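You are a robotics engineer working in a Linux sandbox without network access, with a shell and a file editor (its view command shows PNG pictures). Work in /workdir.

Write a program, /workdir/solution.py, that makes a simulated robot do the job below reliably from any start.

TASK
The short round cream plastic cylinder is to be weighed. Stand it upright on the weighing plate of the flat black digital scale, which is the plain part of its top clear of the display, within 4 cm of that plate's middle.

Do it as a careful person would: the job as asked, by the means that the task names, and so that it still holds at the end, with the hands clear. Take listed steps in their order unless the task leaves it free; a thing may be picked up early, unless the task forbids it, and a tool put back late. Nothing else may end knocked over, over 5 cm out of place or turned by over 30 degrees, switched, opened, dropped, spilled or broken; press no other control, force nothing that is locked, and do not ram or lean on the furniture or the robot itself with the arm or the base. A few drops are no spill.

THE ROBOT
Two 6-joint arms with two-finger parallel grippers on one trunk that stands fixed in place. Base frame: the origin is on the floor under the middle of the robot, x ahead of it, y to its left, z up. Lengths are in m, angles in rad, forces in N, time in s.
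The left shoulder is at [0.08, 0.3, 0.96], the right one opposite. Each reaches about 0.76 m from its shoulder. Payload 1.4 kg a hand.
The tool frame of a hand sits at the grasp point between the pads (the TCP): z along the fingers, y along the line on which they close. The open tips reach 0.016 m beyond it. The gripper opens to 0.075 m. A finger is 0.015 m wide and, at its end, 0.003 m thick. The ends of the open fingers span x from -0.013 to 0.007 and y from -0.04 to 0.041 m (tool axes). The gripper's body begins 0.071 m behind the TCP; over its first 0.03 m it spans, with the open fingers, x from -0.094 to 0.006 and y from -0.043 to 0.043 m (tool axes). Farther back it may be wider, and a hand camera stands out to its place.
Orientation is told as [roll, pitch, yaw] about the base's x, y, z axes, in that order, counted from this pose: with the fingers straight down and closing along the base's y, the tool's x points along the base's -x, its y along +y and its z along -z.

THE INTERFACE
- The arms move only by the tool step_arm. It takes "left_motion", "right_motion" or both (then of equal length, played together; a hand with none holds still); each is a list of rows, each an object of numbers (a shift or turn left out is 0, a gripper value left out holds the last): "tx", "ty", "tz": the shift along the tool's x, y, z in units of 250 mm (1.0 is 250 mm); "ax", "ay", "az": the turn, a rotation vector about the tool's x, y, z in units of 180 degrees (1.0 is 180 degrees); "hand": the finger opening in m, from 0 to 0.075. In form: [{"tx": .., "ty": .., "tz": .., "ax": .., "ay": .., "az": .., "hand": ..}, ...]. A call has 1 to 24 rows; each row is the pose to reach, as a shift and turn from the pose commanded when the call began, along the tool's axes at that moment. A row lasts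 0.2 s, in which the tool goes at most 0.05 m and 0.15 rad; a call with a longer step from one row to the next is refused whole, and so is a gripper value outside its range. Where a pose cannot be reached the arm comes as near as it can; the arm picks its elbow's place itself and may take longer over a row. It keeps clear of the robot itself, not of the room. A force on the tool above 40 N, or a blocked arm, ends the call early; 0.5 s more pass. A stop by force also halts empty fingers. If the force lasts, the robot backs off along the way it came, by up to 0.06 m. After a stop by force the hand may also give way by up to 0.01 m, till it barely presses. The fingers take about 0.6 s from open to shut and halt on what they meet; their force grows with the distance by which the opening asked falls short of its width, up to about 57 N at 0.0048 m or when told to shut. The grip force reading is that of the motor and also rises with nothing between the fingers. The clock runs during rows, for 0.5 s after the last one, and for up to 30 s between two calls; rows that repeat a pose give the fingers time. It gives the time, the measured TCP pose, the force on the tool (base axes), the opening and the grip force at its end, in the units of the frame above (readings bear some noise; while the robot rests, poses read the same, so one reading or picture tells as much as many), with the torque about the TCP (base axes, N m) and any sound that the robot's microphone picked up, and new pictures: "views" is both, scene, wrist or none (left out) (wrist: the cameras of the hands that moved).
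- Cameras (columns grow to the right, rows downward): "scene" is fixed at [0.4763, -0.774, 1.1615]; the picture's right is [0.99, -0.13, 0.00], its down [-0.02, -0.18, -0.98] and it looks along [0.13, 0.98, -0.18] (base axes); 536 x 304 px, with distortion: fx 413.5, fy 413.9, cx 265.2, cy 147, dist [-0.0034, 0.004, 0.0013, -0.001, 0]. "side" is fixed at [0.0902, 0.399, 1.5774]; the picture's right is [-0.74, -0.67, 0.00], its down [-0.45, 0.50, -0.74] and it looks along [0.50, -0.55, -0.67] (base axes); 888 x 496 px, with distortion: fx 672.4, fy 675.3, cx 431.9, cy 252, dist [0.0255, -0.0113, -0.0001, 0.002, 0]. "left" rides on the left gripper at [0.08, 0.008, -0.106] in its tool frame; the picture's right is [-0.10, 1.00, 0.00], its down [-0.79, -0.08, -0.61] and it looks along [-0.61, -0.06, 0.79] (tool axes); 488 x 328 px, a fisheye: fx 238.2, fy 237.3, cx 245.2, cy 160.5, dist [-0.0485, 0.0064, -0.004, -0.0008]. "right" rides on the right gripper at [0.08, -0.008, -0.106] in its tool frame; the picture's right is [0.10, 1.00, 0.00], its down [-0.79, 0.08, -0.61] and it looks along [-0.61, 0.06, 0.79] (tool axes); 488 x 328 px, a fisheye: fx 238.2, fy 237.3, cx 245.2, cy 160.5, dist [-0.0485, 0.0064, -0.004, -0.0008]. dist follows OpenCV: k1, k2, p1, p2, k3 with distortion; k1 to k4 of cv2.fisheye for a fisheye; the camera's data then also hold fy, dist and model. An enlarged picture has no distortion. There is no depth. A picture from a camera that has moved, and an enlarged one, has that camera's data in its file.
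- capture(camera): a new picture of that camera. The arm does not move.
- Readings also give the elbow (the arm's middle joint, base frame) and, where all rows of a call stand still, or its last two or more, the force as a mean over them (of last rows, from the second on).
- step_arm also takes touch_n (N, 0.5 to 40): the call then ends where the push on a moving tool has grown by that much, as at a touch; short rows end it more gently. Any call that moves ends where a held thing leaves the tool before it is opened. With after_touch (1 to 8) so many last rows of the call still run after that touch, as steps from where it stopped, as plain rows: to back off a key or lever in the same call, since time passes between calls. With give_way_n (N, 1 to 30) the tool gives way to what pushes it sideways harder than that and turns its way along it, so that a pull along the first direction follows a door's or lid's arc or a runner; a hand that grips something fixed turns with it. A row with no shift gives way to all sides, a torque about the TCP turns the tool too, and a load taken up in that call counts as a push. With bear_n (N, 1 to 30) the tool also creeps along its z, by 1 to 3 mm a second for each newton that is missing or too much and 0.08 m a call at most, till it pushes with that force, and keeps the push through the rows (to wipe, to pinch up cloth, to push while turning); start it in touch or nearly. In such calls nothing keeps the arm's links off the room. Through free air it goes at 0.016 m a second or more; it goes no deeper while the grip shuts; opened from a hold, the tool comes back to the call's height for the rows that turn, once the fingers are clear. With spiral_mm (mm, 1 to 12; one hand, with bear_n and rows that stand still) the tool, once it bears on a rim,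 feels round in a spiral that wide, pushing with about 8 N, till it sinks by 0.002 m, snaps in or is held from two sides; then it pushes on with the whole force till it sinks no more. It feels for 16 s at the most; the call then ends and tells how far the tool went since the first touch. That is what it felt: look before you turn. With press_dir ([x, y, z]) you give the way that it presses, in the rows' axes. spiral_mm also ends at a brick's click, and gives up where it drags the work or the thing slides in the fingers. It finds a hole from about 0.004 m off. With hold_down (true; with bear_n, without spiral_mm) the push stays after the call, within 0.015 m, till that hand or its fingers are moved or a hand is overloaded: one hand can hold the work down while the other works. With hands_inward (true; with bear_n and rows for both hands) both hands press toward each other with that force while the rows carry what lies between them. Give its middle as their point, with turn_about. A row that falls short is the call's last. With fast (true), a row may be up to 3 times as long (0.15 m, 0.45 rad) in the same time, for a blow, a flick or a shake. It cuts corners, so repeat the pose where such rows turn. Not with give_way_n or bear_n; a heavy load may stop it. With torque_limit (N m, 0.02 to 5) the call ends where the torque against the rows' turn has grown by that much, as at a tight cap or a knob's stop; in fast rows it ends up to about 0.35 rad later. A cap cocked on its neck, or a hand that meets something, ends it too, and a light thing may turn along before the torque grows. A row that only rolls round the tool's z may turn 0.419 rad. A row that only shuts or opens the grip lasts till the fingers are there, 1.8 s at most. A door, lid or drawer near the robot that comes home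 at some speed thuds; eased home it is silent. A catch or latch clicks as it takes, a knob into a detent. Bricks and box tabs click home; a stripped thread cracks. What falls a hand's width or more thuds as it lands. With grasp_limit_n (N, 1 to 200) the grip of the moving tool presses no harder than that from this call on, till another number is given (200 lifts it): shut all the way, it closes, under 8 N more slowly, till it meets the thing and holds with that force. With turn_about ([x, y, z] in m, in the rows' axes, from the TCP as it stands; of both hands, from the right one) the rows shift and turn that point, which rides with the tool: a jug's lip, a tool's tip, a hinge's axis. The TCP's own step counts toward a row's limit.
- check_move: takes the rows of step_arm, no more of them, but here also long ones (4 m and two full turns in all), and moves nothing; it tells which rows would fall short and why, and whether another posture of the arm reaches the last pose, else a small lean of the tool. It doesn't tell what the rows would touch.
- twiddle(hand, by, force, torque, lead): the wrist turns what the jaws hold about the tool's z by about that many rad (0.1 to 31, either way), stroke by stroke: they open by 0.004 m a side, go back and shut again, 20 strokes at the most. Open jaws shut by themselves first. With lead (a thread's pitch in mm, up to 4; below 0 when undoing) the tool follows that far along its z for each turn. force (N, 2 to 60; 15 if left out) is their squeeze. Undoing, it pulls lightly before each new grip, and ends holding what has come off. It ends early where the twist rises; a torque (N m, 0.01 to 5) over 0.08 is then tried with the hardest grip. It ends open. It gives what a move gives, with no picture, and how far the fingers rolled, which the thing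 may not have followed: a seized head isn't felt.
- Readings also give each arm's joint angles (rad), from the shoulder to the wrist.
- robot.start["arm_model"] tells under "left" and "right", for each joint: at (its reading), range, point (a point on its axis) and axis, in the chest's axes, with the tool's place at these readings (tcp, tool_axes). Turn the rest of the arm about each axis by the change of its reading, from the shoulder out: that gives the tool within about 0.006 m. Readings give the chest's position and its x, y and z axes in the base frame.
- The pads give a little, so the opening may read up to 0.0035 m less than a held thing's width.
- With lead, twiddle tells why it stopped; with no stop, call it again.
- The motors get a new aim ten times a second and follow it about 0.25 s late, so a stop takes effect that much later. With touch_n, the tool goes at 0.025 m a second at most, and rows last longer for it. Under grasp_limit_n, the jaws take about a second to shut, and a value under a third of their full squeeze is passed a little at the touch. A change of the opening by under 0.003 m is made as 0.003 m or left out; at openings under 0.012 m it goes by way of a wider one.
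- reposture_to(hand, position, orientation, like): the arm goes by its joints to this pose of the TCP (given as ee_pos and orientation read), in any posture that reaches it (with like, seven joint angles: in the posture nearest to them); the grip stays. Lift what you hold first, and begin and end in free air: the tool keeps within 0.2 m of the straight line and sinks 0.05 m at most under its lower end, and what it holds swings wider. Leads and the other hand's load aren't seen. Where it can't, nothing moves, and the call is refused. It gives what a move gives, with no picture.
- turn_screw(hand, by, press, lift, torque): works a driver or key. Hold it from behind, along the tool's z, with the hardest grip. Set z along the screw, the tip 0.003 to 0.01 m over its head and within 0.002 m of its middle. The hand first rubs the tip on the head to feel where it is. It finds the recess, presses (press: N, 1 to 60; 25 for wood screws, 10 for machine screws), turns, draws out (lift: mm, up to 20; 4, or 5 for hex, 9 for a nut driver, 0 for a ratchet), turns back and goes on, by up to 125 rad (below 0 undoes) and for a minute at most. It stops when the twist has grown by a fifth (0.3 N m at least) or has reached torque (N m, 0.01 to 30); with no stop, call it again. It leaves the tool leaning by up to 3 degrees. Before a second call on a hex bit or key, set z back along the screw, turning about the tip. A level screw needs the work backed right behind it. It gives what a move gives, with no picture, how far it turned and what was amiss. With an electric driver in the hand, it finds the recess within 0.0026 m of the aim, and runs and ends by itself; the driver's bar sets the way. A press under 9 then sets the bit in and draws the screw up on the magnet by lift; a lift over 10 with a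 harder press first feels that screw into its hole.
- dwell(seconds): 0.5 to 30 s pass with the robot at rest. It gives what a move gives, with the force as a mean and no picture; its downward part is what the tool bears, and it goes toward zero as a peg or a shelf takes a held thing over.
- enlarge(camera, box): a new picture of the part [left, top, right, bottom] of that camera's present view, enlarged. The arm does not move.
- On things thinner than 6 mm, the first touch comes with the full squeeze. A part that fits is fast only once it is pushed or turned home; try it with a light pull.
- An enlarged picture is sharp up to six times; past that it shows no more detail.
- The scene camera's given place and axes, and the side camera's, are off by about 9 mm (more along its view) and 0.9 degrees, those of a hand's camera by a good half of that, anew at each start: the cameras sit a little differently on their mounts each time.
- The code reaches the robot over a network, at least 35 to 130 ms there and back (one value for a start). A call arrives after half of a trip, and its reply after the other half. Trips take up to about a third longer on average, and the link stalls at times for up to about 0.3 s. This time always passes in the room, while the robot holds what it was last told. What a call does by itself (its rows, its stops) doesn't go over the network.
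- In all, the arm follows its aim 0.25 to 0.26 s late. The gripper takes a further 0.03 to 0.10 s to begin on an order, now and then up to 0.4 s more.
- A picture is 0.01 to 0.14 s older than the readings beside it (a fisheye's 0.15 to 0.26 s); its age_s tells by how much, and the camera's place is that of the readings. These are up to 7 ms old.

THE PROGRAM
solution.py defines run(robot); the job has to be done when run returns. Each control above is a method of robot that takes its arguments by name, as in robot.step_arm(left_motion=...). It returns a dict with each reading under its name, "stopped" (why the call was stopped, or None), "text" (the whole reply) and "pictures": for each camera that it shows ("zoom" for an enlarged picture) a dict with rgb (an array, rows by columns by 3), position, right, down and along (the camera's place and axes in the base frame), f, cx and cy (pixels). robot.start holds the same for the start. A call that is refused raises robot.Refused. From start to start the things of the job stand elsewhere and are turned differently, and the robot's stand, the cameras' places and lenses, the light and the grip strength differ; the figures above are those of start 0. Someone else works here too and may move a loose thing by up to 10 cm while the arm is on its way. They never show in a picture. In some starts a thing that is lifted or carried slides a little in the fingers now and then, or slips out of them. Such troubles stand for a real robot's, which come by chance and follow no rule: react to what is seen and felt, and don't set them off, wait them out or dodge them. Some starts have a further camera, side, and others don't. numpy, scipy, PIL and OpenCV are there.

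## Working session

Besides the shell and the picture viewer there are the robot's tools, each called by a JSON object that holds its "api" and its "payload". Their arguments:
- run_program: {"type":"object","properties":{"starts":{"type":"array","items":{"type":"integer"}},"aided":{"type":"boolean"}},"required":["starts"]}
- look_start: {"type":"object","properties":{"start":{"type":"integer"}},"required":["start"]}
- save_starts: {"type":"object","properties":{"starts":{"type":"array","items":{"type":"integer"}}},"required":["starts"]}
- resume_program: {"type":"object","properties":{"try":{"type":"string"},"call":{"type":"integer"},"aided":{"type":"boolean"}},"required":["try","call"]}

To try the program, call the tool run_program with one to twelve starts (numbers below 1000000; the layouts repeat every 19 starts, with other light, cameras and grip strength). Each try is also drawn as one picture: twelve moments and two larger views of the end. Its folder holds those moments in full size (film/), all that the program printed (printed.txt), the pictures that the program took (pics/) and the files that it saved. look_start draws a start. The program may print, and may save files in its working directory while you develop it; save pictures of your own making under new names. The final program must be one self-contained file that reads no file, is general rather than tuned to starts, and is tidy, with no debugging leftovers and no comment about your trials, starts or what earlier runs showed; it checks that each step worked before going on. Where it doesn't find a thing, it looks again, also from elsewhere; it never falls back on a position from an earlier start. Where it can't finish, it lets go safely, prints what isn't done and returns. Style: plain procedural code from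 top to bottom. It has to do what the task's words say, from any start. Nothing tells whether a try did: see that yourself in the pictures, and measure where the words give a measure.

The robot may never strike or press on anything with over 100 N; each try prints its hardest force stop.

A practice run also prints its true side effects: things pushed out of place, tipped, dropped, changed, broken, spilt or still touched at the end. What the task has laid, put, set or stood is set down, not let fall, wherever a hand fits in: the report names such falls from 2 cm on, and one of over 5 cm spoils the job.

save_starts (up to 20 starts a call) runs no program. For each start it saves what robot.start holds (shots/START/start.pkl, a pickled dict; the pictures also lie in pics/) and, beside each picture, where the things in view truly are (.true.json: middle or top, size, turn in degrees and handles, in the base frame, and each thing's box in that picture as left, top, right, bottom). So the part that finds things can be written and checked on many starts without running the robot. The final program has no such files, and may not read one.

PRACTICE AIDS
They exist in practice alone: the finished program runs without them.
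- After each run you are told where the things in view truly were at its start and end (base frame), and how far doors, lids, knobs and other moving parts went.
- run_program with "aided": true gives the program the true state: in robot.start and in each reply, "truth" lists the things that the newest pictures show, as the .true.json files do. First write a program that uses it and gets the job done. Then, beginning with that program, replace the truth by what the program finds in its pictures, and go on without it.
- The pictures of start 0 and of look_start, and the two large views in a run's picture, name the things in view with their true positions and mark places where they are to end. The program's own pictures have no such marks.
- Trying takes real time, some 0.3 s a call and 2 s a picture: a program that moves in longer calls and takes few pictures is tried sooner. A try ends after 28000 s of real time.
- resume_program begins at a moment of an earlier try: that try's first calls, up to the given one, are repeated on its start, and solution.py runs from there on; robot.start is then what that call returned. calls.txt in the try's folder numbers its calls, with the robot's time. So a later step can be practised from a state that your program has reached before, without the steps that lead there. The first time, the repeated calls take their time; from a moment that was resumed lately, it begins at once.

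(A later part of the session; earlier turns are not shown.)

{"api": "run_program", "payload": {"starts": [15,3,5,7,9,10,12,13,14,16], "aided": true}}

```text
start 15: the program ran to its end; ended at 142 s after 114 calls; force stops 0; side effects: none; picture: runs/009_start15/film.png
truly, at the start (base frame, m): nylon drift middle [0.55, -0.2, 0.877], turned -137.0 degrees; kitchen scale pan top [0.62, 0.068, 0.878], turned 0.0 degrees; pedal spanner middle [0.55, 0.255, 0.868], turned 2.0 degrees; 8 mm spanner middle [0.528, -0.4, 0.863], turned 90.0 degrees; 28 mm ball bearing middle [0.56, -0.27, 0.863], turned 0.0 degrees; adjustable spanner middle [0.545, 0.38, 0.773], turned 95.0 degrees; whip chain middle [0.551, -0.455, 0.864], turned to -0.0 degrees (shut -80.0, open 80.0); bit tray middle [0.583, -0.335, 0.77], turned 0.0 degrees; g clamp middle [0.6, 0.4, 0.873], turned 80.0 degrees; whip chain middle [0.55, -0.485, 0.864], turned to 0.0 degrees (shut -80.0, open 80.0); whip chain middle [0.609, -0.466, 0.864], turned to 0.0 degrees (shut -80.0, open 80.0); whip chain middle [0.578, -0.501, 0.864], turned to -0.0 degrees (shut -80.0, open 80.0); whip chain middle [0.607, -0.49, 0.864], turned to -0.0 degrees (shut -80.0, open 80.0); bit tray middle [0.583, -0.115, 0.77], turned 0.0 degrees; small tub middle [0.6, 0.115, 0.772], turned 0.0 degrees; derailleur middle [0.581, 0.553, 0.881], turned 170.0 degrees
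truly, at the end (base frame, m): nylon drift middle [0.621, 0.069, 0.895], turned -110.0 degrees; kitchen scale pan top [0.62, 0.068, 0.878], turned 0.0 degrees; pedal spanner middle [0.55, 0.255, 0.868], turned 2.0 degrees; 28 mm ball bearing middle [0.56, -0.27, 0.863], turned 0.0 degrees; 8 mm spanner middle [0.528, -0.4, 0.863], turned 90.0 degrees; g clamp middle [0.6, 0.4, 0.873], turned 80.0 degrees; whip chain middle [0.551, -0.455, 0.864], turned to -0.0 degrees (shut -80.0, open 80.0); whip chain middle [0.55, -0.485, 0.864], turned to 0.0 degrees (shut -80.0, open 80.0); whip chain middle [0.609, -0.466, 0.864], turned to 0.0 degrees (shut -80.0, open 80.0); whip chain middle [0.578, -0.501, 0.864], turned to -0.0 degrees (shut -80.0, open 80.0); whip chain middle [0.607, -0.49, 0.864], turned to -0.0 degrees (shut -80.0, open 80.0); bit tray middle [0.583, -0.335, 0.77], turned 0.0 degrees; tape measure middle [0.73, 0.27, 0.893], turned 30.0 degrees; derailleur middle [0.581, 0.553, 0.881], turned 170.0 degrees; kitchen scale middle [0.62, 0.05, 0.869], turned 0.0 degrees; chain whip middle [0.69, -0.425, 0.865], turned 2.0 degrees
truly, parts that move: whip chain turns from -80 (shut) to 80 (open) degrees: -0 at the start, -0 to -0 on the way, -0 at the end; whip chain turns from -80 (shut) to 80 (open) degrees: 0 at the start, 0 to 0 on the way, 0 at the end; whip chain turns from -80 (shut) to 80 (open) degrees: 0 at the start, 0 to 0 on the way, 0 at the end; whip chain turns from -80 (shut) to 80 (open) degrees: -0 at the start, -0 to -0 on the way, -0 at the end; whip chain turns from -80 (shut) to 80 (open) degrees: -0 at the start, -0 to -0 on the way, -0 at the end; kitchen scale tare button slides from 0 (shut) to 2 (open) mm: -0 at the start,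 -0 to -0 on the way, -0 at the end; upper jockey wheel turns from 0 (shut) to 360 (open) degrees: -0.1 at the start, -0.1 to -0.1 on the way, -0.1 at the end; derailleur cage turns from 0 (shut) to 100 (open) degrees: -0 at the start, -0 to -0 on the way, -0 at the end
The cylinder stands upright on the middle of the weighing plate.

start 3: the program ran to its end; ended at 74 s after 58 calls; force stops 0; side effects: none; picture: runs/009_start3/film.png
truly, at the start (base frame, m): nylon drift middle [0.554, -0.093, 0.877], turned 0.0 degrees; kitchen scale pan top [0.62, 0.118, 0.878], turned 0.0 degrees; pedal spanner middle [0.55, 0.305, 0.868], turned 2.0 degrees; 8 mm spanner middle [0.528, -0.35, 0.863], turned 90.0 degrees; 28 mm ball bearing middle [0.56, -0.22, 0.863], turned 0.0 degrees; whip chain middle [0.551, -0.405, 0.864], turned to -0.0 degrees (shut -80.0, open 80.0); socket middle [0.56, -0.335, 0.773], turned 0.0 degrees; whip chain middle [0.55, -0.435, 0.864], turned to 0.0 degrees (shut -80.0, open 80.0); bit tray middle [0.583, -0.285, 0.77], turned 0.0 degrees; adjustable spanner middle [0.545, 0.43, 0.773], turned 95.0 degrees; whip chain middle [0.578, -0.451, 0.864], turned to -0.0 degrees (shut -80.0, open 80.0); whip chain middle [0.609, -0.416, 0.864], turned to 0.0 degrees (shut -80.0, open 80.0); g clamp middle [0.6, 0.45, 0.873], turned 80.0 degrees; whip chain middle [0.607, -0.44, 0.864], turned to -0.0 degrees (shut -80.0, open 80.0); small tub middle [0.6, 0.165, 0.772], turned 0.0 degrees; kitchen scale middle [0.62, 0.1, 0.869], turned 0.0 degrees
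truly, at the end (base frame, m): nylon drift middle [0.613, 0.13, 0.895], turned 52.0 degrees; kitchen scale pan top [0.62, 0.118, 0.878], turned 0.0 degrees; pedal spanner middle [0.55, 0.305, 0.868], turned 2.0 degrees; 8 mm spanner middle [0.528, -0.35, 0.863], turned 90.0 degrees; 28 mm ball bearing middle [0.56, -0.22, 0.863], turned 0.0 degrees; whip chain middle [0.551, -0.405, 0.864], turned to -0.0 degrees (shut -80.0, open 80.0); whip chain middle [0.55, -0.435, 0.864], turned to 0.0 degrees (shut -80.0, open 80.0); whip chain middle [0.578, -0.451, 0.864], turned to -0.0 degrees (shut -80.0, open 80.0); whip chain middle [0.609, -0.416, 0.864], turned to 0.0 degrees (shut -80.0, open 80.0); g clamp middle [0.6, 0.45, 0.873], turned 80.0 degrees; whip chain middle [0.607, -0.44, 0.864], turned to -0.0 degrees (shut -80.0, open 80.0); bit tray middle [0.583, -0.285, 0.77], turned 0.0 degrees; kitchen scale middle [0.62, 0.1, 0.869], turned 0.0 degrees; tape measure middle [0.73, 0.32, 0.893], turned 30.0 degrees; pliers middle [0.648, -0.482, 0.868], turned -175.0 degrees; chain whip middle [0.69, -0.375, 0.865], turned 2.0 degrees
truly, parts that move: whip chain turns from -80 (shut) to 80 (open) degrees: -0 at the start, -0 to -0 on the way, -0 at the end; whip chain turns from -80 (shut) to 80 (open) degrees: 0 at the start, 0 to 0 on the way, 0 at the end; whip chain turns from -80 (shut) to 80 (open) degrees: -0 at the start, -0 to -0 on the way, -0 at the end; whip chain turns from -80 (shut) to 80 (open) degrees: 0 at the start, 0 to 0 on the way, 0 at the end; whip chain turns from -80 (shut) to 80 (open) degrees: -0 at the start, -0 to -0 on the way, -0 at the end; kitchen scale tare button slides from 0 (shut) to 2 (open) mm: -0 at the start, -0 to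 -0 on the way, -0 at the end
The cylinder stands upright on the middle of the weighing plate.

start 5: the program ran to its end; ended at 71 s after 57 calls; force stops 0; side effects: none; picture: runs/009_start5/film.png
truly, at the start (base frame, m): nylon drift middle [0.52, -0.159, 0.878], turned -156.0 degrees; kitchen scale pan top [0.62, 0.118, 0.878], turned 0.0 degrees; pedal spanner middle [0.55, 0.305, 0.868], turned 2.0 degrees; 8 mm spanner middle [0.528, -0.35, 0.863], turned 90.0 degrees; 28 mm ball bearing middle [0.56, -0.22, 0.863], turned 0.0 degrees; whip chain middle [0.551, -0.405, 0.864], turned to -0.0 degrees (shut -80.0, open 80.0); socket middle [0.56, -0.335, 0.773], turned 0.0 degrees; whip chain middle [0.55, -0.435, 0.864], turned to 0.0 degrees (shut -80.0, open 80.0); bit tray middle [0.583, -0.285, 0.77], turned 0.0 degrees; adjustable spanner middle [0.545, 0.43, 0.773], turned 95.0 degrees; whip chain middle [0.578, -0.451, 0.864], turned to -0.0 degrees (shut -80.0, open 80.0); whip chain middle [0.609, -0.416, 0.864], turned to 0.0 degrees (shut -80.0, open 80.0); whip chain middle [0.607, -0.44, 0.864], turned to -0.0 degrees (shut -80.0, open 80.0); g clamp middle [0.6, 0.45, 0.873], turned 80.0 degrees; small tub middle [0.6, 0.165, 0.772], turned 0.0 degrees; kitchen scale middle [0.62, 0.1, 0.869], turned 0.0 degrees
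truly, at the end (base frame, m): nylon drift middle [0.63, 0.117, 0.895], turned -129.0 degrees; kitchen scale pan top [0.62, 0.118, 0.878], turned 0.0 degrees; pedal spanner middle [0.55, 0.305, 0.868], turned 2.0 degrees; 8 mm spanner middle [0.528, -0.35, 0.863], turned 90.0 degrees; 28 mm ball bearing middle [0.56, -0.22, 0.863], turned 0.0 degrees; whip chain middle [0.551, -0.405, 0.864], turned to -0.0 degrees (shut -80.0, open 80.0); whip chain middle [0.55, -0.435, 0.864], turned to 0.0 degrees (shut -80.0, open 80.0); whip chain middle [0.578, -0.451, 0.864], turned to -0.0 degrees (shut -80.0, open 80.0); whip chain middle [0.609, -0.416, 0.864], turned to 0.0 degrees (shut -80.0, open 80.0); g clamp middle [0.6, 0.45, 0.873], turned 80.0 degrees; whip chain middle [0.607, -0.44, 0.864], turned to -0.0 degrees (shut -80.0, open 80.0); kitchen scale middle [0.62, 0.1, 0.869], turned 0.0 degrees; bit tray middle [0.583, -0.285, 0.77], turned 0.0 degrees; tape measure middle [0.73, 0.32, 0.893], turned 30.0 degrees; pliers middle [0.648, -0.482, 0.868], turned -175.0 degrees; chain whip middle [0.69, -0.375, 0.865], turned 2.0 degrees
truly, parts that move: whip chain turns from -80 (shut) to 80 (open) degrees: -0 at the start, -0 to -0 on the way, -0 at the end; whip chain turns from -80 (shut) to 80 (open) degrees: 0 at the start, 0 to 0 on the way, 0 at the end; whip chain turns from -80 (shut) to 80 (open) degrees: -0 at the start, -0 to -0 on the way, -0 at the end; whip chain turns from -80 (shut) to 80 (open) degrees: 0 at the start, 0 to 0 on the way, 0 at the end; whip chain turns from -80 (shut) to 80 (open) degrees: -0 at the start, -0 to -0 on the way, -0 at the end; kitchen scale tare button slides from 0 (shut) to 2 (open) mm: -0 at the start, -0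 to -0 on the way, -0 at the end
The cylinder stands upright on the middle of the weighing plate.

start 7: the program ran to its end; ended at 150 s after 122 calls; force stops 0; side effects: none; picture: runs/009_start7/film.png
truly, at the start (base frame, m): nylon drift middle [0.55, -0.111, 0.877], turned -101.0 degrees; kitchen scale pan top [0.62, 0.068, 0.878], turned 0.0 degrees; pedal spanner middle [0.55, 0.255, 0.868], turned 2.0 degrees; 8 mm spanner middle [0.528, -0.4, 0.863], turned 90.0 degrees; 28 mm ball bearing middle [0.56, -0.27, 0.863], turned 0.0 degrees; adjustable spanner middle [0.545, 0.38, 0.773], turned 95.0 degrees; whip chain middle [0.551, -0.455, 0.864], turned to -0.0 degrees (shut -80.0, open 80.0); bit tray middle [0.583, -0.335, 0.77], turned 0.0 degrees; g clamp middle [0.6, 0.4, 0.873], turned 80.0 degrees; whip chain middle [0.55, -0.485, 0.864], turned to 0.0 degrees (shut -80.0, open 80.0); whip chain middle [0.609, -0.466, 0.864], turned to 0.0 degrees (shut -80.0, open 80.0); whip chain middle [0.578, -0.501, 0.864], turned to -0.0 degrees (shut -80.0, open 80.0); whip chain middle [0.607, -0.49, 0.864], turned to -0.0 degrees (shut -80.0, open 80.0); bit tray middle [0.583, -0.115, 0.77], turned 0.0 degrees; small tub middle [0.6, 0.115, 0.772], turned 0.0 degrees; derailleur middle [0.581, 0.553, 0.881], turned 170.0 degrees
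truly, at the end (base frame, m): nylon drift middle [0.622, 0.07, 0.895], turned -84.0 degrees; kitchen scale pan top [0.62, 0.068, 0.878], turned 0.0 degrees; pedal spanner middle [0.55, 0.255, 0.868], turned 2.0 degrees; 28 mm ball bearing middle [0.56, -0.27, 0.863], turned 0.0 degrees; 8 mm spanner middle [0.528, -0.4, 0.863], turned 90.0 degrees; g clamp middle [0.6, 0.4, 0.873], turned 80.0 degrees; whip chain middle [0.551, -0.455, 0.864], turned to -0.0 degrees (shut -80.0, open 80.0); whip chain middle [0.55, -0.485, 0.864], turned to 0.0 degrees (shut -80.0, open 80.0); whip chain middle [0.609, -0.466, 0.864], turned to 0.0 degrees (shut -80.0, open 80.0); whip chain middle [0.578, -0.501, 0.864], turned to -0.0 degrees (shut -80.0, open 80.0); whip chain middle [0.607, -0.49, 0.864], turned to -0.0 degrees (shut -80.0, open 80.0); bit tray middle [0.583, -0.335, 0.77], turned 0.0 degrees; tape measure middle [0.73, 0.27, 0.893], turned 30.0 degrees; derailleur middle [0.581, 0.553, 0.881], turned 170.0 degrees; kitchen scale middle [0.62, 0.05, 0.869], turned 0.0 degrees; pedal middle [0.699, 0.464, 0.868], turned -20.0 degrees
truly, parts that move: whip chain turns from -80 (shut) to 80 (open) degrees: -0 at the start, -0 to -0 on the way, -0 at the end; whip chain turns from -80 (shut) to 80 (open) degrees: 0 at the start, 0 to 0 on the way, 0 at the end; whip chain turns from -80 (shut) to 80 (open) degrees: 0 at the start, 0 to 0 on the way, 0 at the end; whip chain turns from -80 (shut) to 80 (open) degrees: -0 at the start, -0 to -0 on the way, -0 at the end; whip chain turns from -80 (shut) to 80 (open) degrees: -0 at the start, -0 to -0 on the way, -0 at the end; upper jockey wheel turns from 0 (shut) to 360 (open) degrees: -0.1 at the start, -0.1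 to -0.1 on the way, -0.1 at the end; kitchen scale tare button slides from 0 (shut) to 2 (open) mm: -0 at the start, -0 to -0 on the way, -0 at the end; pedal axle turns from 0 (shut) to 360 (open) degrees: -0 at the start, -0 to -0 on the way, -0 at the end
The cylinder stands upright on the middle of the weighing plate.

start 9: the program ran to its end; ended at 63 s after 51 calls; force stops 0; side effects: none; picture: runs/009_start9/film.png
truly, at the start (base frame, m): nylon drift middle [0.514, -0.105, 0.878], turned 57.0 degrees; kitchen scale pan top [0.62, 0.068, 0.878], turned 0.0 degrees; pedal spanner middle [0.55, 0.255, 0.868], turned 2.0 degrees; 8 mm spanner middle [0.528, -0.4, 0.863], turned 90.0 degrees; 28 mm ball bearing middle [0.56, -0.27, 0.863], turned 0.0 degrees; adjustable spanner middle [0.545, 0.38, 0.773], turned 95.0 degrees; socket middle [0.572, -0.335, 0.773], turned 30.0 degrees; socket middle [0.56, -0.385, 0.773], turned 0.0 degrees; whip chain middle [0.551, -0.455, 0.864], turned to -0.0 degrees (shut -80.0, open 80.0); g clamp middle [0.6, 0.4, 0.873], turned 80.0 degrees; bit tray middle [0.583, -0.335, 0.77], turned 0.0 degrees; whip chain middle [0.55, -0.485, 0.864], turned to 0.0 degrees (shut -80.0, open 80.0); whip chain middle [0.609, -0.466, 0.864], turned to 0.0 degrees (shut -80.0, open 80.0); whip chain middle [0.578, -0.501, 0.864], turned to -0.0 degrees (shut -80.0, open 80.0); whip chain middle [0.607, -0.49, 0.864], turned to -0.0 degrees (shut -80.0, open 80.0); bit tray middle [0.583, -0.115, 0.77], turned 0.0 degrees
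truly, at the end (base frame, m): nylon drift middle [0.625, 0.068, 0.895], turned 76.0 degrees; kitchen scale pan top [0.62, 0.068, 0.878], turned 0.0 degrees; pedal spanner middle [0.55, 0.255, 0.868], turned 2.0 degrees; 28 mm ball bearing middle [0.56, -0.27, 0.863], turned 0.0 degrees; 8 mm spanner middle [0.528, -0.4, 0.863], turned 90.0 degrees; g clamp middle [0.6, 0.4, 0.873], turned 80.0 degrees; whip chain middle [0.551, -0.455, 0.864], turned to -0.0 degrees (shut -80.0, open 80.0); whip chain middle [0.55, -0.485, 0.864], turned to 0.0 degrees (shut -80.0, open 80.0); whip chain middle [0.609, -0.466, 0.864], turned to 0.0 degrees (shut -80.0, open 80.0); whip chain middle [0.578, -0.501, 0.864], turned to -0.0 degrees (shut -80.0, open 80.0); whip chain middle [0.607, -0.49, 0.864], turned to -0.0 degrees (shut -80.0, open 80.0); bit tray middle [0.583, -0.335, 0.77], turned 0.0 degrees; tape measure middle [0.73, 0.27, 0.893], turned 30.0 degrees; derailleur middle [0.581, 0.553, 0.881], turned 170.0 degrees; kitchen scale middle [0.62, 0.05, 0.869], turned 0.0 degrees; pedal middle [0.699, 0.464, 0.868], turned -20.0 degrees
truly, parts that move: whip chain turns from -80 (shut) to 80 (open) degrees: -0 at the start, -0 to -0 on the way, -0 at the end; whip chain turns from -80 (shut) to 80 (open) degrees: 0 at the start, 0 to 0 on the way, 0 at the end; whip chain turns from -80 (shut) to 80 (open) degrees: 0 at the start, 0 to 0 on the way, 0 at the end; whip chain turns from -80 (shut) to 80 (open) degrees: -0 at the start, -0 to -0 on the way, -0 at the end; whip chain turns from -80 (shut) to 80 (open) degrees: -0 at the start, -0 to -0 on the way, -0 at the end; kitchen scale tare button slides from 0 (shut) to 2 (open) mm: -0 at the start, -0 to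 -0 on the way, -0 at the end; brake pad box lid turns from 0 (shut) to 150 (open) degrees: -0 at the start, -0 to -0 on the way, -0 at the end
The cylinder stands upright on the middle of the weighing plate.

start 10: the program ran to its end; ended at 131 s after 105 calls; force stops 0; side effects: none; picture: runs/009_start10/film.png
truly, at the start (base frame, m): nylon drift middle [0.551, -0.144, 0.877], turned -106.0 degrees; kitchen scale pan top [0.62, 0.118, 0.878], turned 0.0 degrees; pedal spanner middle [0.55, 0.305, 0.868], turned 2.0 degrees; 8 mm spanner middle [0.528, -0.35, 0.863], turned 90.0 degrees; 28 mm ball bearing middle [0.56, -0.22, 0.863], turned 0.0 degrees; whip chain middle [0.551, -0.405, 0.864], turned to -0.0 degrees (shut -80.0, open 80.0); socket middle [0.56, -0.335, 0.773], turned 0.0 degrees; whip chain middle [0.55, -0.435, 0.864], turned to 0.0 degrees (shut -80.0, open 80.0); bit tray middle [0.583, -0.285, 0.77], turned 0.0 degrees; adjustable spanner middle [0.545, 0.43, 0.773], turned 95.0 degrees; whip chain middle [0.578, -0.451, 0.864], turned to -0.0 degrees (shut -80.0, open 80.0); whip chain middle [0.609, -0.416, 0.864], turned to 0.0 degrees (shut -80.0, open 80.0); whip chain middle [0.607, -0.44, 0.864], turned to -0.0 degrees (shut -80.0, open 80.0); g clamp middle [0.6, 0.45, 0.873], turned 80.0 degrees; small tub middle [0.6, 0.165, 0.772], turned 0.0 degrees; kitchen scale middle [0.62, 0.1, 0.869], turned 0.0 degrees
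truly, at the end (base frame, m): nylon drift middle [0.62, 0.118, 0.895], turned -81.0 degrees; kitchen scale pan top [0.62, 0.118, 0.878], turned 0.0 degrees; pedal spanner middle [0.55, 0.305, 0.868], turned 2.0 degrees; 8 mm spanner middle [0.528, -0.35, 0.863], turned 90.0 degrees; 28 mm ball bearing middle [0.56, -0.22, 0.863], turned 0.0 degrees; whip chain middle [0.551, -0.405, 0.864], turned to -0.0 degrees (shut -80.0, open 80.0); whip chain middle [0.55, -0.435, 0.864], turned to 0.0 degrees (shut -80.0, open 80.0); whip chain middle [0.578, -0.451, 0.864], turned to -0.0 degrees (shut -80.0, open 80.0); whip chain middle [0.609, -0.416, 0.864], turned to 0.0 degrees (shut -80.0, open 80.0); whip chain middle [0.607, -0.44, 0.864], turned to -0.0 degrees (shut -80.0, open 80.0); g clamp middle [0.6, 0.45, 0.873], turned 80.0 degrees; bit tray middle [0.583, -0.285, 0.77], turned 0.0 degrees; kitchen scale middle [0.62, 0.1, 0.869], turned 0.0 degrees; pliers middle [0.648, -0.482, 0.868], turned -175.0 degrees; tape measure middle [0.73, 0.32, 0.893], turned 30.0 degrees; chain whip middle [0.69, -0.375, 0.865], turned 2.0 degrees
truly, parts that move: whip chain turns from -80 (shut) to 80 (open) degrees: -0 at the start, -0 to -0 on the way, -0 at the end; whip chain turns from -80 (shut) to 80 (open) degrees: 0 at the start, 0 to 0 on the way, 0 at the end; whip chain turns from -80 (shut) to 80 (open) degrees: -0 at the start, -0 to -0 on the way, -0 at the end; whip chain turns from -80 (shut) to 80 (open) degrees: 0 at the start, 0 to 0 on the way, 0 at the end; whip chain turns from -80 (shut) to 80 (open) degrees: -0 at the start, -0 to -0 on the way, -0 at the end; kitchen scale tare button slides from 0 (shut) to 2 (open) mm: -0 at the start, -0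 to -0 on the way, -0 at the end; whip chain turns from -80 (shut) to 80 (open) degrees: -0 at the start, -0 to -0 on the way, -0 at the end; brake pad box lid turns from 0 (shut) to 150 (open) degrees: -0 at the start, -0 to -0 on the way, -0 at the end
The cylinder stands upright on the middle of the weighing plate.

start 12: the program ran to its end; ended at 169 s after 129 calls; force stops 0; side effects: none; picture: runs/009_start12/film.png
truly, at the start (base frame, m): nylon drift middle [0.523, -0.135, 0.878], turned -128.0 degrees; kitchen scale pan top [0.62, 0.068, 0.878], turned 0.0 degrees; pedal spanner middle [0.55, 0.256, 0.868], turned 3.0 degrees; 8 mm spanner middle [0.528, -0.4, 0.863], turned 90.0 degrees; 28 mm ball bearing middle [0.56, -0.27, 0.863], turned 0.0 degrees; adjustable spanner middle [0.545, 0.38, 0.773], turned 95.0 degrees; whip chain middle [0.551, -0.455, 0.864], turned to -0.0 degrees (shut -80.0, open 80.0); g clamp middle [0.6, 0.4, 0.873], turned 80.0 degrees; bit tray middle [0.583, -0.335, 0.77], turned 0.0 degrees; whip chain middle [0.55, -0.485, 0.864], turned to 0.0 degrees (shut -80.0, open 80.0); whip chain middle [0.609, -0.466, 0.864], turned to 0.0 degrees (shut -80.0, open 80.0); whip chain middle [0.578, -0.501, 0.864], turned to -0.0 degrees (shut -80.0, open 80.0); whip chain middle [0.607, -0.49, 0.864], turned to -0.0 degrees (shut -80.0, open 80.0); bit tray middle [0.583, -0.115, 0.77], turned 0.0 degrees; small tub middle [0.6, 0.115, 0.772], turned 0.0 degrees; derailleur middle [0.581, 0.553, 0.881], turned 170.0 degrees
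truly, at the end (base frame, m): nylon drift middle [0.622, 0.064, 0.895], turned -109.0 degrees; kitchen scale pan top [0.62, 0.068, 0.878], turned 0.0 degrees; pedal spanner middle [0.55, 0.256, 0.868], turned 3.0 degrees; 28 mm ball bearing middle [0.56, -0.27, 0.863], turned 0.0 degrees; 8 mm spanner middle [0.528, -0.4, 0.863], turned 90.0 degrees; g clamp middle [0.6, 0.4, 0.873], turned 80.0 degrees; whip chain middle [0.551, -0.455, 0.864], turned to -0.0 degrees (shut -80.0, open 80.0); whip chain middle [0.55, -0.485, 0.864], turned to 0.0 degrees (shut -80.0, open 80.0); whip chain middle [0.609, -0.466, 0.864], turned to 0.0 degrees (shut -80.0, open 80.0); adjustable spanner middle [0.545, 0.38, 0.773], turned 95.0 degrees; whip chain middle [0.578, -0.501, 0.864], turned to -0.0 degrees (shut -80.0, open 80.0); whip chain middle [0.607, -0.49, 0.864], turned to -0.0 degrees (shut -80.0, open 80.0); bit tray middle [0.583, -0.335, 0.77], turned 0.0 degrees; tape measure middle [0.73, 0.27, 0.893], turned 30.0 degrees; derailleur middle [0.581, 0.553, 0.881], turned 170.0 degrees; chain whip middle [0.69, -0.425, 0.865], turned 2.0 degrees
truly, parts that move: whip chain turns from -80 (shut) to 80 (open) degrees: -0 at the start, -0 to -0 on the way, -0 at the end; whip chain turns from -80 (shut) to 80 (open) degrees: 0 at the start, 0 to 0 on the way, 0 at the end; whip chain turns from -80 (shut) to 80 (open) degrees: 0 at the start, 0 to 0 on the way, 0 at the end; whip chain turns from -80 (shut) to 80 (open) degrees: -0 at the start, -0 to -0 on the way, -0 at the end; whip chain turns from -80 (shut) to 80 (open) degrees: -0 at the start, -0 to -0 on the way, -0 at the end; upper jockey wheel turns from 0 (shut) to 360 (open) degrees: -0.1 at the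 start, -0.1 to -0.1 on the way, -0.1 at the end; kitchen scale tare button slides from 0 (shut) to 2 (open) mm: -0 at the start, -0 to -0 on the way, -0 at the end; derailleur cage turns from 0 (shut) to 100 (open) degrees: -0 at the start, -0 to -0 on the way, -0 at the end
The cylinder stands upright on the middle of the weighing plate.

start 13: the program ran to its end; ended at 59 s after 49 calls; force stops 0; side effects: none; picture: runs/009_start13/film.png
truly, at the start (base frame, m): nylon drift middle [0.518, -0.068, 0.878], turned 4.0 degrees; kitchen scale pan top [0.62, 0.118, 0.878], turned 0.0 degrees; pedal spanner middle [0.55, 0.305, 0.868], turned 2.0 degrees; 8 mm spanner middle [0.528, -0.35, 0.863], turned 90.0 degrees; 28 mm ball bearing middle [0.56, -0.22, 0.863], turned 0.0 degrees; whip chain middle [0.551, -0.405, 0.864], turned to -0.0 degrees (shut -80.0, open 80.0); socket middle [0.56, -0.335, 0.773], turned 0.0 degrees; whip chain middle [0.55, -0.435, 0.864], turned to 0.0 degrees (shut -80.0, open 80.0); socket middle [0.572, -0.285, 0.773], turned 30.0 degrees; bit tray middle [0.583, -0.285, 0.77], turned 0.0 degrees; adjustable spanner middle [0.545, 0.43, 0.773], turned 95.0 degrees; whip chain middle [0.578, -0.451, 0.864], turned to -0.0 degrees (shut -80.0, open 80.0); whip chain middle [0.609, -0.416, 0.864], turned to 0.0 degrees (shut -80.0, open 80.0); g clamp middle [0.6, 0.45, 0.873], turned 80.0 degrees; small tub middle [0.6, 0.165, 0.772], turned 0.0 degrees; kitchen scale middle [0.62, 0.1, 0.869], turned 0.0 degrees
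truly, at the end (base frame, m): nylon drift middle [0.622, 0.12, 0.895], turned 25.0 degrees; kitchen scale pan top [0.62, 0.118, 0.878], turned 0.0 degrees; pedal spanner middle [0.55, 0.305, 0.868], turned 2.0 degrees; 8 mm spanner middle [0.528, -0.35, 0.863], turned 90.0 degrees; 28 mm ball bearing middle [0.56, -0.22, 0.863], turned 0.0 degrees; whip chain middle [0.551, -0.405, 0.864], turned to -0.0 degrees (shut -80.0, open 80.0); whip chain middle [0.55, -0.435, 0.864], turned to 0.0 degrees (shut -80.0, open 80.0); whip chain middle [0.578, -0.451, 0.864], turned to -0.0 degrees (shut -80.0, open 80.0); whip chain middle [0.609, -0.416, 0.864], turned to 0.0 degrees (shut -80.0, open 80.0); g clamp middle [0.6, 0.45, 0.873], turned 80.0 degrees; whip chain middle [0.607, -0.44, 0.864], turned to -0.0 degrees (shut -80.0, open 80.0); bit tray middle [0.583, -0.285, 0.77], turned 0.0 degrees; kitchen scale middle [0.62, 0.1, 0.869], turned 0.0 degrees; adjustable spanner middle [0.545, 0.43, 0.773], turned 95.0 degrees; tape measure middle [0.73, 0.32, 0.893], turned 30.0 degrees; pliers middle [0.648, -0.482, 0.868], turned -175.0 degrees
truly, parts that move: whip chain turns from -80 (shut) to 80 (open) degrees: -0 at the start, -0 to -0 on the way, -0 at the end; whip chain turns from -80 (shut) to 80 (open) degrees: 0 at the start, 0 to 0 on the way, 0 at the end; whip chain turns from -80 (shut) to 80 (open) degrees: -0 at the start, -0 to -0 on the way, -0 at the end; whip chain turns from -80 (shut) to 80 (open) degrees: 0 at the start, 0 to 0 on the way, 0 at the end; kitchen scale tare button slides from 0 (shut) to 2 (open) mm: -0 at the start, -0 to -0 on the way, -0 at the end; whip chain turns from -80 (shut) to 80 (open) degrees: -0 at the start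, -0 to -0 on the way, -0 at the end
The cylinder stands upright on the middle of the weighing plate.

start 14: the program ran to its end; ended at 133 s after 111 calls; force stops 0; side effects: none; picture: runs/009_start14/film.png
truly, at the start (base frame, m): nylon drift middle [0.568, -0.18, 0.878], turned 56.0 degrees; kitchen scale pan top [0.67, 0.068, 0.878], turned 0.0 degrees; pedal spanner middle [0.6, 0.255, 0.868], turned 2.0 degrees; 8 mm spanner middle [0.578, -0.4, 0.863], turned 90.0 degrees; 28 mm ball bearing middle [0.61, -0.27, 0.863], turned 0.0 degrees; adjustable spanner middle [0.595, 0.38, 0.773], turned 95.0 degrees; socket middle [0.622, -0.335, 0.773], turned 30.0 degrees; socket middle [0.61, -0.385, 0.773], turned 0.0 degrees; whip chain middle [0.601, -0.455, 0.864], turned to -0.0 degrees (shut -80.0, open 80.0); socket middle [0.634, -0.285, 0.773], turned 60.0 degrees; bit tray middle [0.633, -0.335, 0.77], turned 0.0 degrees; socket middle [0.61, -0.175, 0.773], turned 0.0 degrees; whip chain middle [0.6, -0.485, 0.864], turned to 0.0 degrees (shut -80.0, open 80.0); g clamp middle [0.65, 0.4, 0.873], turned 80.0 degrees; whip chain middle [0.628, -0.501, 0.864], turned to -0.0 degrees (shut -80.0, open 80.0); socket middle [0.622, -0.125, 0.773], turned 30.0 degrees
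truly, at the end (base frame, m): nylon drift middle [0.681, 0.067, 0.895], turned 78.0 degrees; kitchen scale pan top [0.67, 0.068, 0.878], turned 0.0 degrees; pedal spanner middle [0.6, 0.255, 0.868], turned 2.0 degrees; 8 mm spanner middle [0.578, -0.4, 0.863], turned 90.0 degrees; 28 mm ball bearing middle [0.61, -0.27, 0.863], turned 0.0 degrees; whip chain middle [0.601, -0.455, 0.864], turned to -0.0 degrees (shut -80.0, open 80.0); g clamp middle [0.65, 0.4, 0.873], turned 80.0 degrees; whip chain middle [0.6, -0.485, 0.864], turned to 0.0 degrees (shut -80.0, open 80.0); adjustable spanner middle [0.595, 0.38, 0.773], turned 95.0 degrees; whip chain middle [0.628, -0.501, 0.864], turned to -0.0 degrees (shut -80.0, open 80.0); whip chain middle [0.659, -0.466, 0.864], turned to 0.0 degrees (shut -80.0, open 80.0); whip chain middle [0.657, -0.49, 0.864], turned to -0.0 degrees (shut -80.0, open 80.0); bit tray middle [0.633, -0.335, 0.77], turned 0.0 degrees; derailleur middle [0.631, 0.553, 0.881], turned 170.0 degrees; upper jockey wheel middle [0.594, 0.589, 0.866], turned to -0.1 degrees (shut 0.0, open 360.0); tape measure middle [0.78, 0.27, 0.893], turned 30.0 degrees
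truly, parts that move: whip chain turns from -80 (shut) to 80 (open) degrees: -0 at the start, -0 to -0 on the way, -0 at the end; whip chain turns from -80 (shut) to 80 (open) degrees: 0 at the start, 0 to 0 on the way, 0 at the end; whip chain turns from -80 (shut) to 80 (open) degrees: -0 at the start, -0 to -0 on the way, -0 at the end; whip chain turns from -80 (shut) to 80 (open) degrees: 0 at the start, 0 to 0 on the way, 0 at the end; whip chain turns from -80 (shut) to 80 (open) degrees: -0 at the start, -0 to -0 on the way, -0 at the end; kitchen scale tare button slides from 0 (shut) to 2 (open) mm: -0 at the start, -0 to -0 on the way, -0 at the end; upper jockey wheel turns from 0 (shut) to 360 (open) degrees: -0.1 at the start, -0.1 to -0.1 on the way, -0.1 at the end; derailleur cage turns from 0 (shut) to 100 (open) degrees: -0 at the start, -0 to -0 on the way, -0 at the end
The cylinder stands upright on the middle of the weighing plate.

start 16: the program ran to its end; ended at 67 s after 53 calls; force stops 0; side effects: none; picture: runs/009_start16/film.png
truly, at the start (base frame, m): nylon drift middle [0.566, -0.119, 0.878], turned 97.0 degrees; kitchen scale pan top [0.67, 0.068, 0.878], turned 0.0 degrees; pedal spanner middle [0.6, 0.255, 0.868], turned 2.0 degrees; 28 mm ball bearing middle [0.61, -0.27, 0.863], turned 0.0 degrees; adjustable spanner middle [0.595, 0.38, 0.773], turned 95.0 degrees; socket middle [0.622, -0.335, 0.773], turned 30.0 degrees; socket middle [0.61, -0.385, 0.773], turned 0.0 degrees; socket middle [0.634, -0.285, 0.773], turned 60.0 degrees; bit tray middle [0.633, -0.335, 0.77], turned 0.0 degrees; g clamp middle [0.65, 0.4, 0.873], turned 80.0 degrees; socket middle [0.61, -0.175, 0.773],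 turned 0.0 degrees; whip chain middle [0.628, -0.501, 0.864], turned to -0.0 degrees (shut -80.0, open 80.0); socket middle [0.622, -0.125, 0.773], turned 30.0 degrees; bit tray middle [0.633, -0.115, 0.77], turned 0.0 degrees; small tub middle [0.65, 0.115, 0.772], turned 0.0 degrees; upper jockey wheel middle [0.594, 0.589, 0.866], turned to -0.1 degrees (shut 0.0, open 360.0)
truly, at the end (base frame, m): nylon drift middle [0.681, 0.069, 0.895], turned 117.0 degrees; kitchen scale pan top [0.67, 0.068, 0.878], turned 0.0 degrees; pedal spanner middle [0.6, 0.255, 0.868], turned 2.0 degrees; 8 mm spanner middle [0.578, -0.4, 0.863], turned 90.0 degrees; 28 mm ball bearing middle [0.61, -0.27, 0.863], turned 0.0 degrees; g clamp middle [0.65, 0.4, 0.873], turned 80.0 degrees; whip chain middle [0.601, -0.455, 0.864], turned to -0.0 degrees (shut -80.0, open 80.0); whip chain middle [0.6, -0.485, 0.864], turned to 0.0 degrees (shut -80.0, open 80.0); adjustable spanner middle [0.595, 0.38, 0.773], turned 95.0 degrees; whip chain middle [0.659, -0.466, 0.864], turned to 0.0 degrees (shut -80.0, open 80.0); whip chain middle [0.628, -0.501, 0.864], turned to -0.0 degrees (shut -80.0, open 80.0); whip chain middle [0.657, -0.49, 0.864], turned to -0.0 degrees (shut -80.0, open 80.0); bit tray middle [0.633, -0.335, 0.77], turned 0.0 degrees; derailleur middle [0.631, 0.553, 0.881], turned 170.0 degrees; upper jockey wheel middle [0.594, 0.589, 0.866], turned to -0.1 degrees (shut 0.0, open 360.0); tape measure middle [0.78, 0.27, 0.893], turned 30.0 degrees
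truly, parts that move: whip chain turns from -80 (shut) to 80 (open) degrees: -0 at the start, -0 to -0 on the way, -0 at the end; upper jockey wheel turns from 0 (shut) to 360 (open) degrees: -0.1 at the start, -0.1 to -0.1 on the way, -0.1 at the end; kitchen scale tare button slides from 0 (shut) to 2 (open) mm: -0 at the start, -0 to -0 on the way, -0 at the end; whip chain turns from -80 (shut) to 80 (open) degrees: -0 at the start, -0 to -0 on the way, -0 at the end; whip chain turns from -80 (shut) to 80 (open) degrees: -0 at the start, -0 to -0 on the way, -0 at the end; whip chain turns from -80 (shut) to 80 (open) degrees: 0 at the start, 0 to 0 on the way, 0 at the end; whip chain turns from -80 (shut) to 80 (open) degrees: -0 at the start, -0 to -0 on the way, -0 at the end; brake pad box lid turns from 0 (shut) to 150 (open) degrees: -0 at the start, -0 to -0 on the way, -0 at the end
The cylinder stands upright on the middle of the weighing plate.
```

```bash
cd /workdir; for s in 7 12 3; do echo == $s; grep -v "^ " runs/009_start$s/dev.txt | grep -v "^carry True\|^plan" | cut -c1-150; done; grep -h "None\|False\|slip" runs/009_start{15,5,9,10,13,14,16}/dev.txt | cut -c1-120
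```

```text
== 7
find_scale left [631.5  65.4 882.3] yaw 0 trim [0.0 0.0 0.0] cam [-6.0 -3.0  4.2] true [620.0  68.0 878.0]
find_cylinder left [1.62 1.16 0.95 z1.65] [ 561.0 -111.6  875.5] ax [ 0.2 -1.5] rel [ -85.6 -143.7  214.5] true [ 550.0 -111.0  877.0]
find_cylinder left [1.71 z1.72] [ 554.5 -119.2  885.0] ax [-0.3 -0.0] rel [ 22.7 -12.7 107.3] true [ 550.0 -111.0  877.0]
find_cylinder left [1.64 1.25 1.02 z1.61] [ 532.3 -201.6  885.8] ax [-0.0 -0.2] rel [ 12.2 -77.5  93.2] true [ 528.0 -191.0  877.0]
approach True trim [-0.2  1.8 -0.0] cam [-6.0 -3.4  4.2]
find_scale right [617.0  66.5 886.3] yaw -1 trim [0.0 0.0 0.0] cam [-2.6  1.9 -4.9] true [620.0  68.0 878.0]
find_cylinder right [1.34 0.80 0.98 0.84 z1.62] [ 535.1 -184.5  878.2] ax [-1.8 -1.8] rel [  67.8 -110.2  139.9] true [ 528.0 -191.0  877.0]
find_cylinder right [1.72 z1.72] [ 536.8 -190.1  881.6] ax [-1.6 -0.9] rel [ 16.2  -7.0 107.1] true [ 528.0 -191.0  877.0]
find_cylinder right [1.69 z1.72] [ 532.3 -190.8  880.0] ax [-0.6 -0.4] rel [28.5  1.3 68.3] true [ 528.0 -191.0  877.0]
find_cylinder right [1.70 z1.71] [ 530.9 -191.0  879.8] ax [-0.6  0.1] rel [20.1  0.6 38.9] true [ 528.0 -191.0  877.0]
approach True trim [ 1.1  0.4 -0.7] cam [-2.3  1.9 -5.5]
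pick_up True
find_scale right [624.5  70.7 882.6] yaw -1 trim [ 1.1  0.4 -0.7] cam [-2.3  1.9 -5.5] true [620.0  68.0 878.0]
lower True expected 909.0 true [571.0  14.0 895.0]
transfer True
find_scale right [616.7  59.9 884.2] yaw -0 trim [ 1.1  0.4 -0.7] cam [-2.3  1.9 -5.5] true [620.0  68.0 878.0]
find_cylinder right [1.65 1.11 0.86 z1.64] [584.7  16.9 905.5] ax [-1.4 -1.2] rel [-58.7  40.1 190.5] true [571.0  14.0 895.0]
find_scale left None trim [-0.2  1.8 -0.0] cam [-6.0 -3.4  4.2] true [620.0  68.0 878.0]
find_cylinder left [1.39 1.13 0.77 z1.56] [578.6  11.9 895.5] ax [ 0.3 -1.5] rel [-54.5 -23.6 183.4] true [571.0  14.0 895.0]
find_scale left None trim [-0.2  1.8 -0.0] cam [-6.0 -3.4  4.2] true [620.0  68.0 878.0]
find_cylinder left [1.59 1.05 1.15 z1.53] [582.0  17.3 891.4] ax [ 0.5 -1.9] rel [ -72.0 -188.8  177.8] true [571.0  14.0 895.0]
find_scale left None trim [-0.2  1.8 -0.0] cam [-6.0 -3.4  4.2] true [620.0  68.0 878.0]
find_cylinder left [1.48 0.88 1.00 z1.54] [574.2  11.6 899.6] ax [ 1.5 -1.0] rel [-38.7 127.3 176.6] true [571.0  14.0 895.0]
find_scale left None trim [-0.2  1.8 -0.0] cam [-6.0 -3.4  4.2] true [620.0  68.0 878.0]
find_cylinder left [1.51 z1.54] [584.5  19.7 885.9] ax [-0.1 -1.1] rel [   3.4 -346.5  157.7] true [571.0  14.0 895.0]
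find_scale left None trim [-0.2  1.8 -0.0] cam [-6.0 -3.4  4.2] true [620.0  68.0 878.0]
find_cylinder left [1.32 0.91 z1.20] None true [571.0  14.0 895.0]
find_cylinder left [1.48 z1.57] [576.4   7.5 899.4] ax [ 1.4 -1.0] rel [  4.6 -17.1 105.6] true [571.0  14.0 895.0]
find_cylinder left [1.35 z1.37 f1.28 zf1.35] [576.9   5.2 901.3] ax [0.1 0.3] rel [31.4 -0.1 68.4] true [571.0  14.0 895.0]
find_cylinder left [1.53 z1.54] [576.6   5.6 900.9] ax [-1.4  0.4] rel [19.3  0.2 41.5] true [571.0  14.0 895.0]
approach True trim [ 0.0  1.6 -0.2] cam [-6.0 -3.4  4.2]
pick_up True
find_scale left [627.7  61.3 881.7] yaw 1 trim [ 0.0  1.6 -0.2] cam [-6.0 -3.4  4.2] true [620.0  68.0 878.0]
lower True expected 911.8 true [623.0  71.0 899.0]
transfer True
find_scale left [627.4  66.4 878.3] yaw 0 trim [ 0.0  1.6 -0.2] cam [-6.0 -3.4  4.2] true [620.0  68.0 878.0]
find_cylinder left [1.64 z1.66] [627.7  71.5 897.8] ax [ 0.9 -1.2] rel [-61.6  51.9 193.8] true [622.0  70.0 895.0]
== 12
find_scale left [639.0  51.6 895.8] yaw -4 trim [0.0 0.0 0.0] cam [-1.1  3.0  0.3] true [620.0  68.0 878.0]
find_cylinder left [1.62 z1.61] [ 520.6 -146.5  881.8] ax [ 1.2 -1.1] rel [ -65.8 -187.5  210.8] true [ 523.0 -135.0  878.0]
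find_cylinder left [0.90 1.68 1.01 1.29 z1.70] [ 524.9 -153.6  894.9] ax [ 0.8 -0.8] rel [ 10.5   0.1 110.8] true [ 523.0 -135.0  878.0]
find_cylinder left [1.67 1.12 1.15 1.18 z1.62] [ 540.3 -237.9  896.5] ax [-2.2  0.3] rel [-10.7 -50.3 116.6] true [ 540.0 -219.0  877.0]
approach True trim [ 2.6  4.0 -1.9] cam [-1.9  3.0  1.9]
find_scale right None trim [0.0 0.0 0.0] cam [-1.9 -1.1  2.7] true [620.0  68.0 878.0]
find_cylinder right [1.70 1.02 0.91 z1.65] [ 550.4 -209.8  884.7] ax [-1.5 -1.6] rel [  57.6 -142.8  138.2] true [ 540.0 -219.0  877.0]
find_scale right [632.6  65.1 888.4] yaw 0 trim [0.0 0.0 0.0] cam [-1.9 -1.1  3.4] true [620.0  68.0 878.0]
find_cylinder right [1.71 1.05 z1.67] [ 549.2 -217.3  881.4] ax [-0.6 -0.1] rel [-11.3  -5.2 159.8] true [ 540.0 -219.0  877.0]
find_cylinder right [1.74 z1.71] [ 547.8 -217.4  886.2] ax [-0.6 -0.4] rel [  9.8  -0.6 112.1] true [ 540.0 -219.0  877.0]
find_cylinder right [1.72 z1.72] [ 546.3 -216.8  884.7] ax [-0.6 -0.2] rel [22.9  1.6 70.4] true [ 540.0 -219.0  877.0]
find_cylinder right [1.70 z1.66] [ 544.9 -216.3  884.8] ax [0.9 0.4] rel [18.8  1.5 42.0] true [ 540.0 -219.0  877.0]
approach True trim [-0.6  1.8  0.2] cam [-1.9 -0.7  3.1]
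pick_up True
find_scale right [624.7  79.3 892.1] yaw -1 trim [-0.6  1.8  0.2] cam [-1.9 -0.7  3.1] true [620.0  68.0 878.0]
lower True expected 910.4 true [572.0  12.0 902.0]
transfer True
find_scale right None trim [-0.6  1.8  0.2] cam [-1.9 -0.7  3.1] true [620.0  68.0 878.0]
find_cylinder right [1.67 1.00 0.90 z1.65] [578.7  15.9 906.1] ax [-0.0  0.1] rel [-66.4  42.4 178.8] true [571.0   9.0 895.0]
find_scale right [629.5  67.2 885.5] yaw -0 trim [-0.6  1.8  0.2] cam [-1.9 -0.7  3.1] true [620.0  68.0 878.0]
find_cylinder right [1.51 0.94 0.88 z1.57] [580.4   9.9 901.5] ax [0.4 0.8] rel [-83.0 220.2 174.4] true [571.0   9.0 895.0]
find_scale left None trim [ 2.6  4.0 -1.9] cam [-1.9  3.0  1.9] true [620.0  68.0 878.0]
find_cylinder left [1.59 1.15 z1.56] [572.9  -5.2 902.5] ax [ 2.0 -1.7] rel [-62.4 -41.4 177.9] true [571.0   9.0 895.0]
find_scale left None trim [ 2.6  4.0 -1.9] cam [-1.9  3.0  1.9] true [620.0  68.0 878.0]
find_cylinder left [1.61 z1.58] [572.4   2.6 897.7] ax [ 0.6 -0.3] rel [ -68.4 -203.2  169.7] true [571.0   9.0 895.0]
find_scale left None trim [ 2.6  4.0 -1.9] cam [-1.9  3.0  1.9] true [620.0  68.0 878.0]
find_cylinder left [1.57 0.84 0.84 1.06 z1.60] [574.7 -12.8 904.6] ax [ 1.9 -0.5] rel [-56.4 108.6 180.9] true [571.0   9.0 895.0]
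find_scale left None trim [ 2.6  4.0 -1.9] cam [-1.9  3.0  1.9] true [620.0  68.0 878.0]
find_cylinder left [1.52 0.86 z1.57] [567.1   8.5 893.5] ax [-0.6 -0.5] rel [  17.6 -354.1  140.6] true [571.0   9.0 895.0]
find_scale left None trim [ 2.6  4.0 -1.9] cam [-1.9  3.0  1.9] true [620.0  68.0 878.0]
find_cylinder left [1.47 0.91 0.70 z1.44] [573.1  -6.1 897.8] ax [ 1.7 -0.8] rel [-132.0  -86.3  191.2] true [571.0   9.0 895.0]
find_cylinder left [1.67 z1.59] [573.9  -5.5 907.6] ax [ 0.9 -1.0] rel [  5.4   1.5 110.6] true [571.0   9.0 895.0]
find_cylinder left [1.60 z1.55] [575.3  -6.0 908.6] ax [-0.4  0.3] rel [31.4  2.0 69.3] true [571.0   9.0 895.0]
find_cylinder left [1.64 z1.67] [574.6  -5.4 908.4] ax [-0.3  0.0] rel [18.4  1.0 41.3] true [571.0   9.0 895.0]
approach True trim [ 2.9  3.6 -2.2] cam [-1.9  3.0  1.9]
pick_up True
find_scale left [627.3  56.8 890.8] yaw -2 trim [ 2.9  3.6 -2.2] cam [-1.9  3.0  1.9] true [620.0  68.0 878.0]
lower True expected 919.6 true [622.0  67.0 898.0]
transfer True
find_scale left [628.5  49.4 884.2] yaw -3 trim [ 2.9  3.6 -2.2] cam [-1.9  3.0  1.9] true [620.0  68.0 878.0]
find_cylinder left [1.67 1.06 z1.67] [629.7  50.2 904.8] ax [ 0.4 -1.3] rel [-71.4  31.0 193.6] true [622.0  64.0 895.0]
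== 3
find_scale left [627.6 114.8 889.0] yaw 3 trim [0.0 0.0 0.0] cam [-6.0  1.1 -0.4] true [620.0 118.0 878.0]
find_cylinder left [1.53 z1.49] [570.1 -95.0 879.0] ax [-0.8 -1.6] rel [ -92.8 -127.6  208.7] true [554.0 -93.0 877.0]
find_cylinder left [1.69 z1.65] [ 553.4 -104.5  889.2] ax [0.4 0.5] rel [ 21.7 -17.7 103.4] true [554.0 -93.0 877.0]
find_cylinder left [1.04 0.99 1.02 1.24 0.99] None true [525.0 -42.0 877.0]
find_cylinder left [0.99 1.01 0.99 1.24 0.96] None true [525.0 -42.0 877.0]
find_cylinder left [0.74 1.45 1.29 1.46 1.11 0.86 z1.04 z1.67] [521.5 -54.4 889.9] ax [ 1.5 -0.7] rel [55.0 18.2 67.2] true [525.0 -42.0 877.0]
find_cylinder left [1.68 z1.70] [530.7 -48.8 888.5] ax [-0.8 -0.4] rel [  8.2  13.1 117.1] true [525.0 -42.0 877.0]
find_cylinder left [1.67 z1.64] [527.9 -53.0 886.5] ax [-1.1 -0.2] rel [18.3 -4.2 74.2] true [525.0 -42.0 877.0]
approach True trim [-0.5  2.9  0.4] cam [-6.4  1.1  0.0]
pick_up True
find_scale left [625.8 108.7 885.5] yaw 3 trim [-0.5  2.9  0.4] cam [-6.4  1.1  0.0] true [620.0 118.0 878.0]
lower True expected 914.5 true [611.0 128.0 901.0]
transfer True
find_scale left [622.5 117.7 882.7] yaw 3 trim [-0.5  2.9  0.4] cam [-6.4  1.1  0.0] true [620.0 118.0 878.0]
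find_cylinder left [1.67 z1.69] [612.2 134.4 904.0] ax [ 1.5 -1.7] rel [-27.8  97.6 167.9] true [613.0 130.0 895.0]
find_scale left None trim [ 0.0  1.7 -0.0] cam [ 1.2  4.5 -0.5] true [620.0  68.0 878.0]
find_scale left None trim [ 0.0  1.7 -0.0] cam [0.3 4.9 0.5] true [620.0  68.0 878.0]
find_scale left None trim [ 0.0  1.7 -0.0] cam [0.3 4.9 0.5] true [620.0  68.0 878.0]
find_scale left None trim [ 0.0  1.7 -0.0] cam [0.3 4.9 0.5] true [620.0  68.0 878.0]
find_scale left None trim [ 0.0  1.7 -0.0] cam [0.3 4.9 0.5] true [620.0  68.0 878.0]
find_cylinder left [1.31] None true [570.0  19.0 895.0]
find_scale left None trim [-0.4  1.1  0.2] cam [ 0.3 -2.6  4.6] true [620.0 118.0 878.0]
find_scale left None trim [-0.4  1.1  0.2] cam [ 0.0 -2.6  6.0] true [620.0 118.0 878.0]
find_scale left None trim [-0.9 -3.3  0.5] cam [ 0.8  1.1 -5.7] true [670.0  68.0 878.0]
find_scale left None trim [-0.9 -3.3  0.5] cam [ 0.0  0.8 -4.9] true [670.0  68.0 878.0]
```

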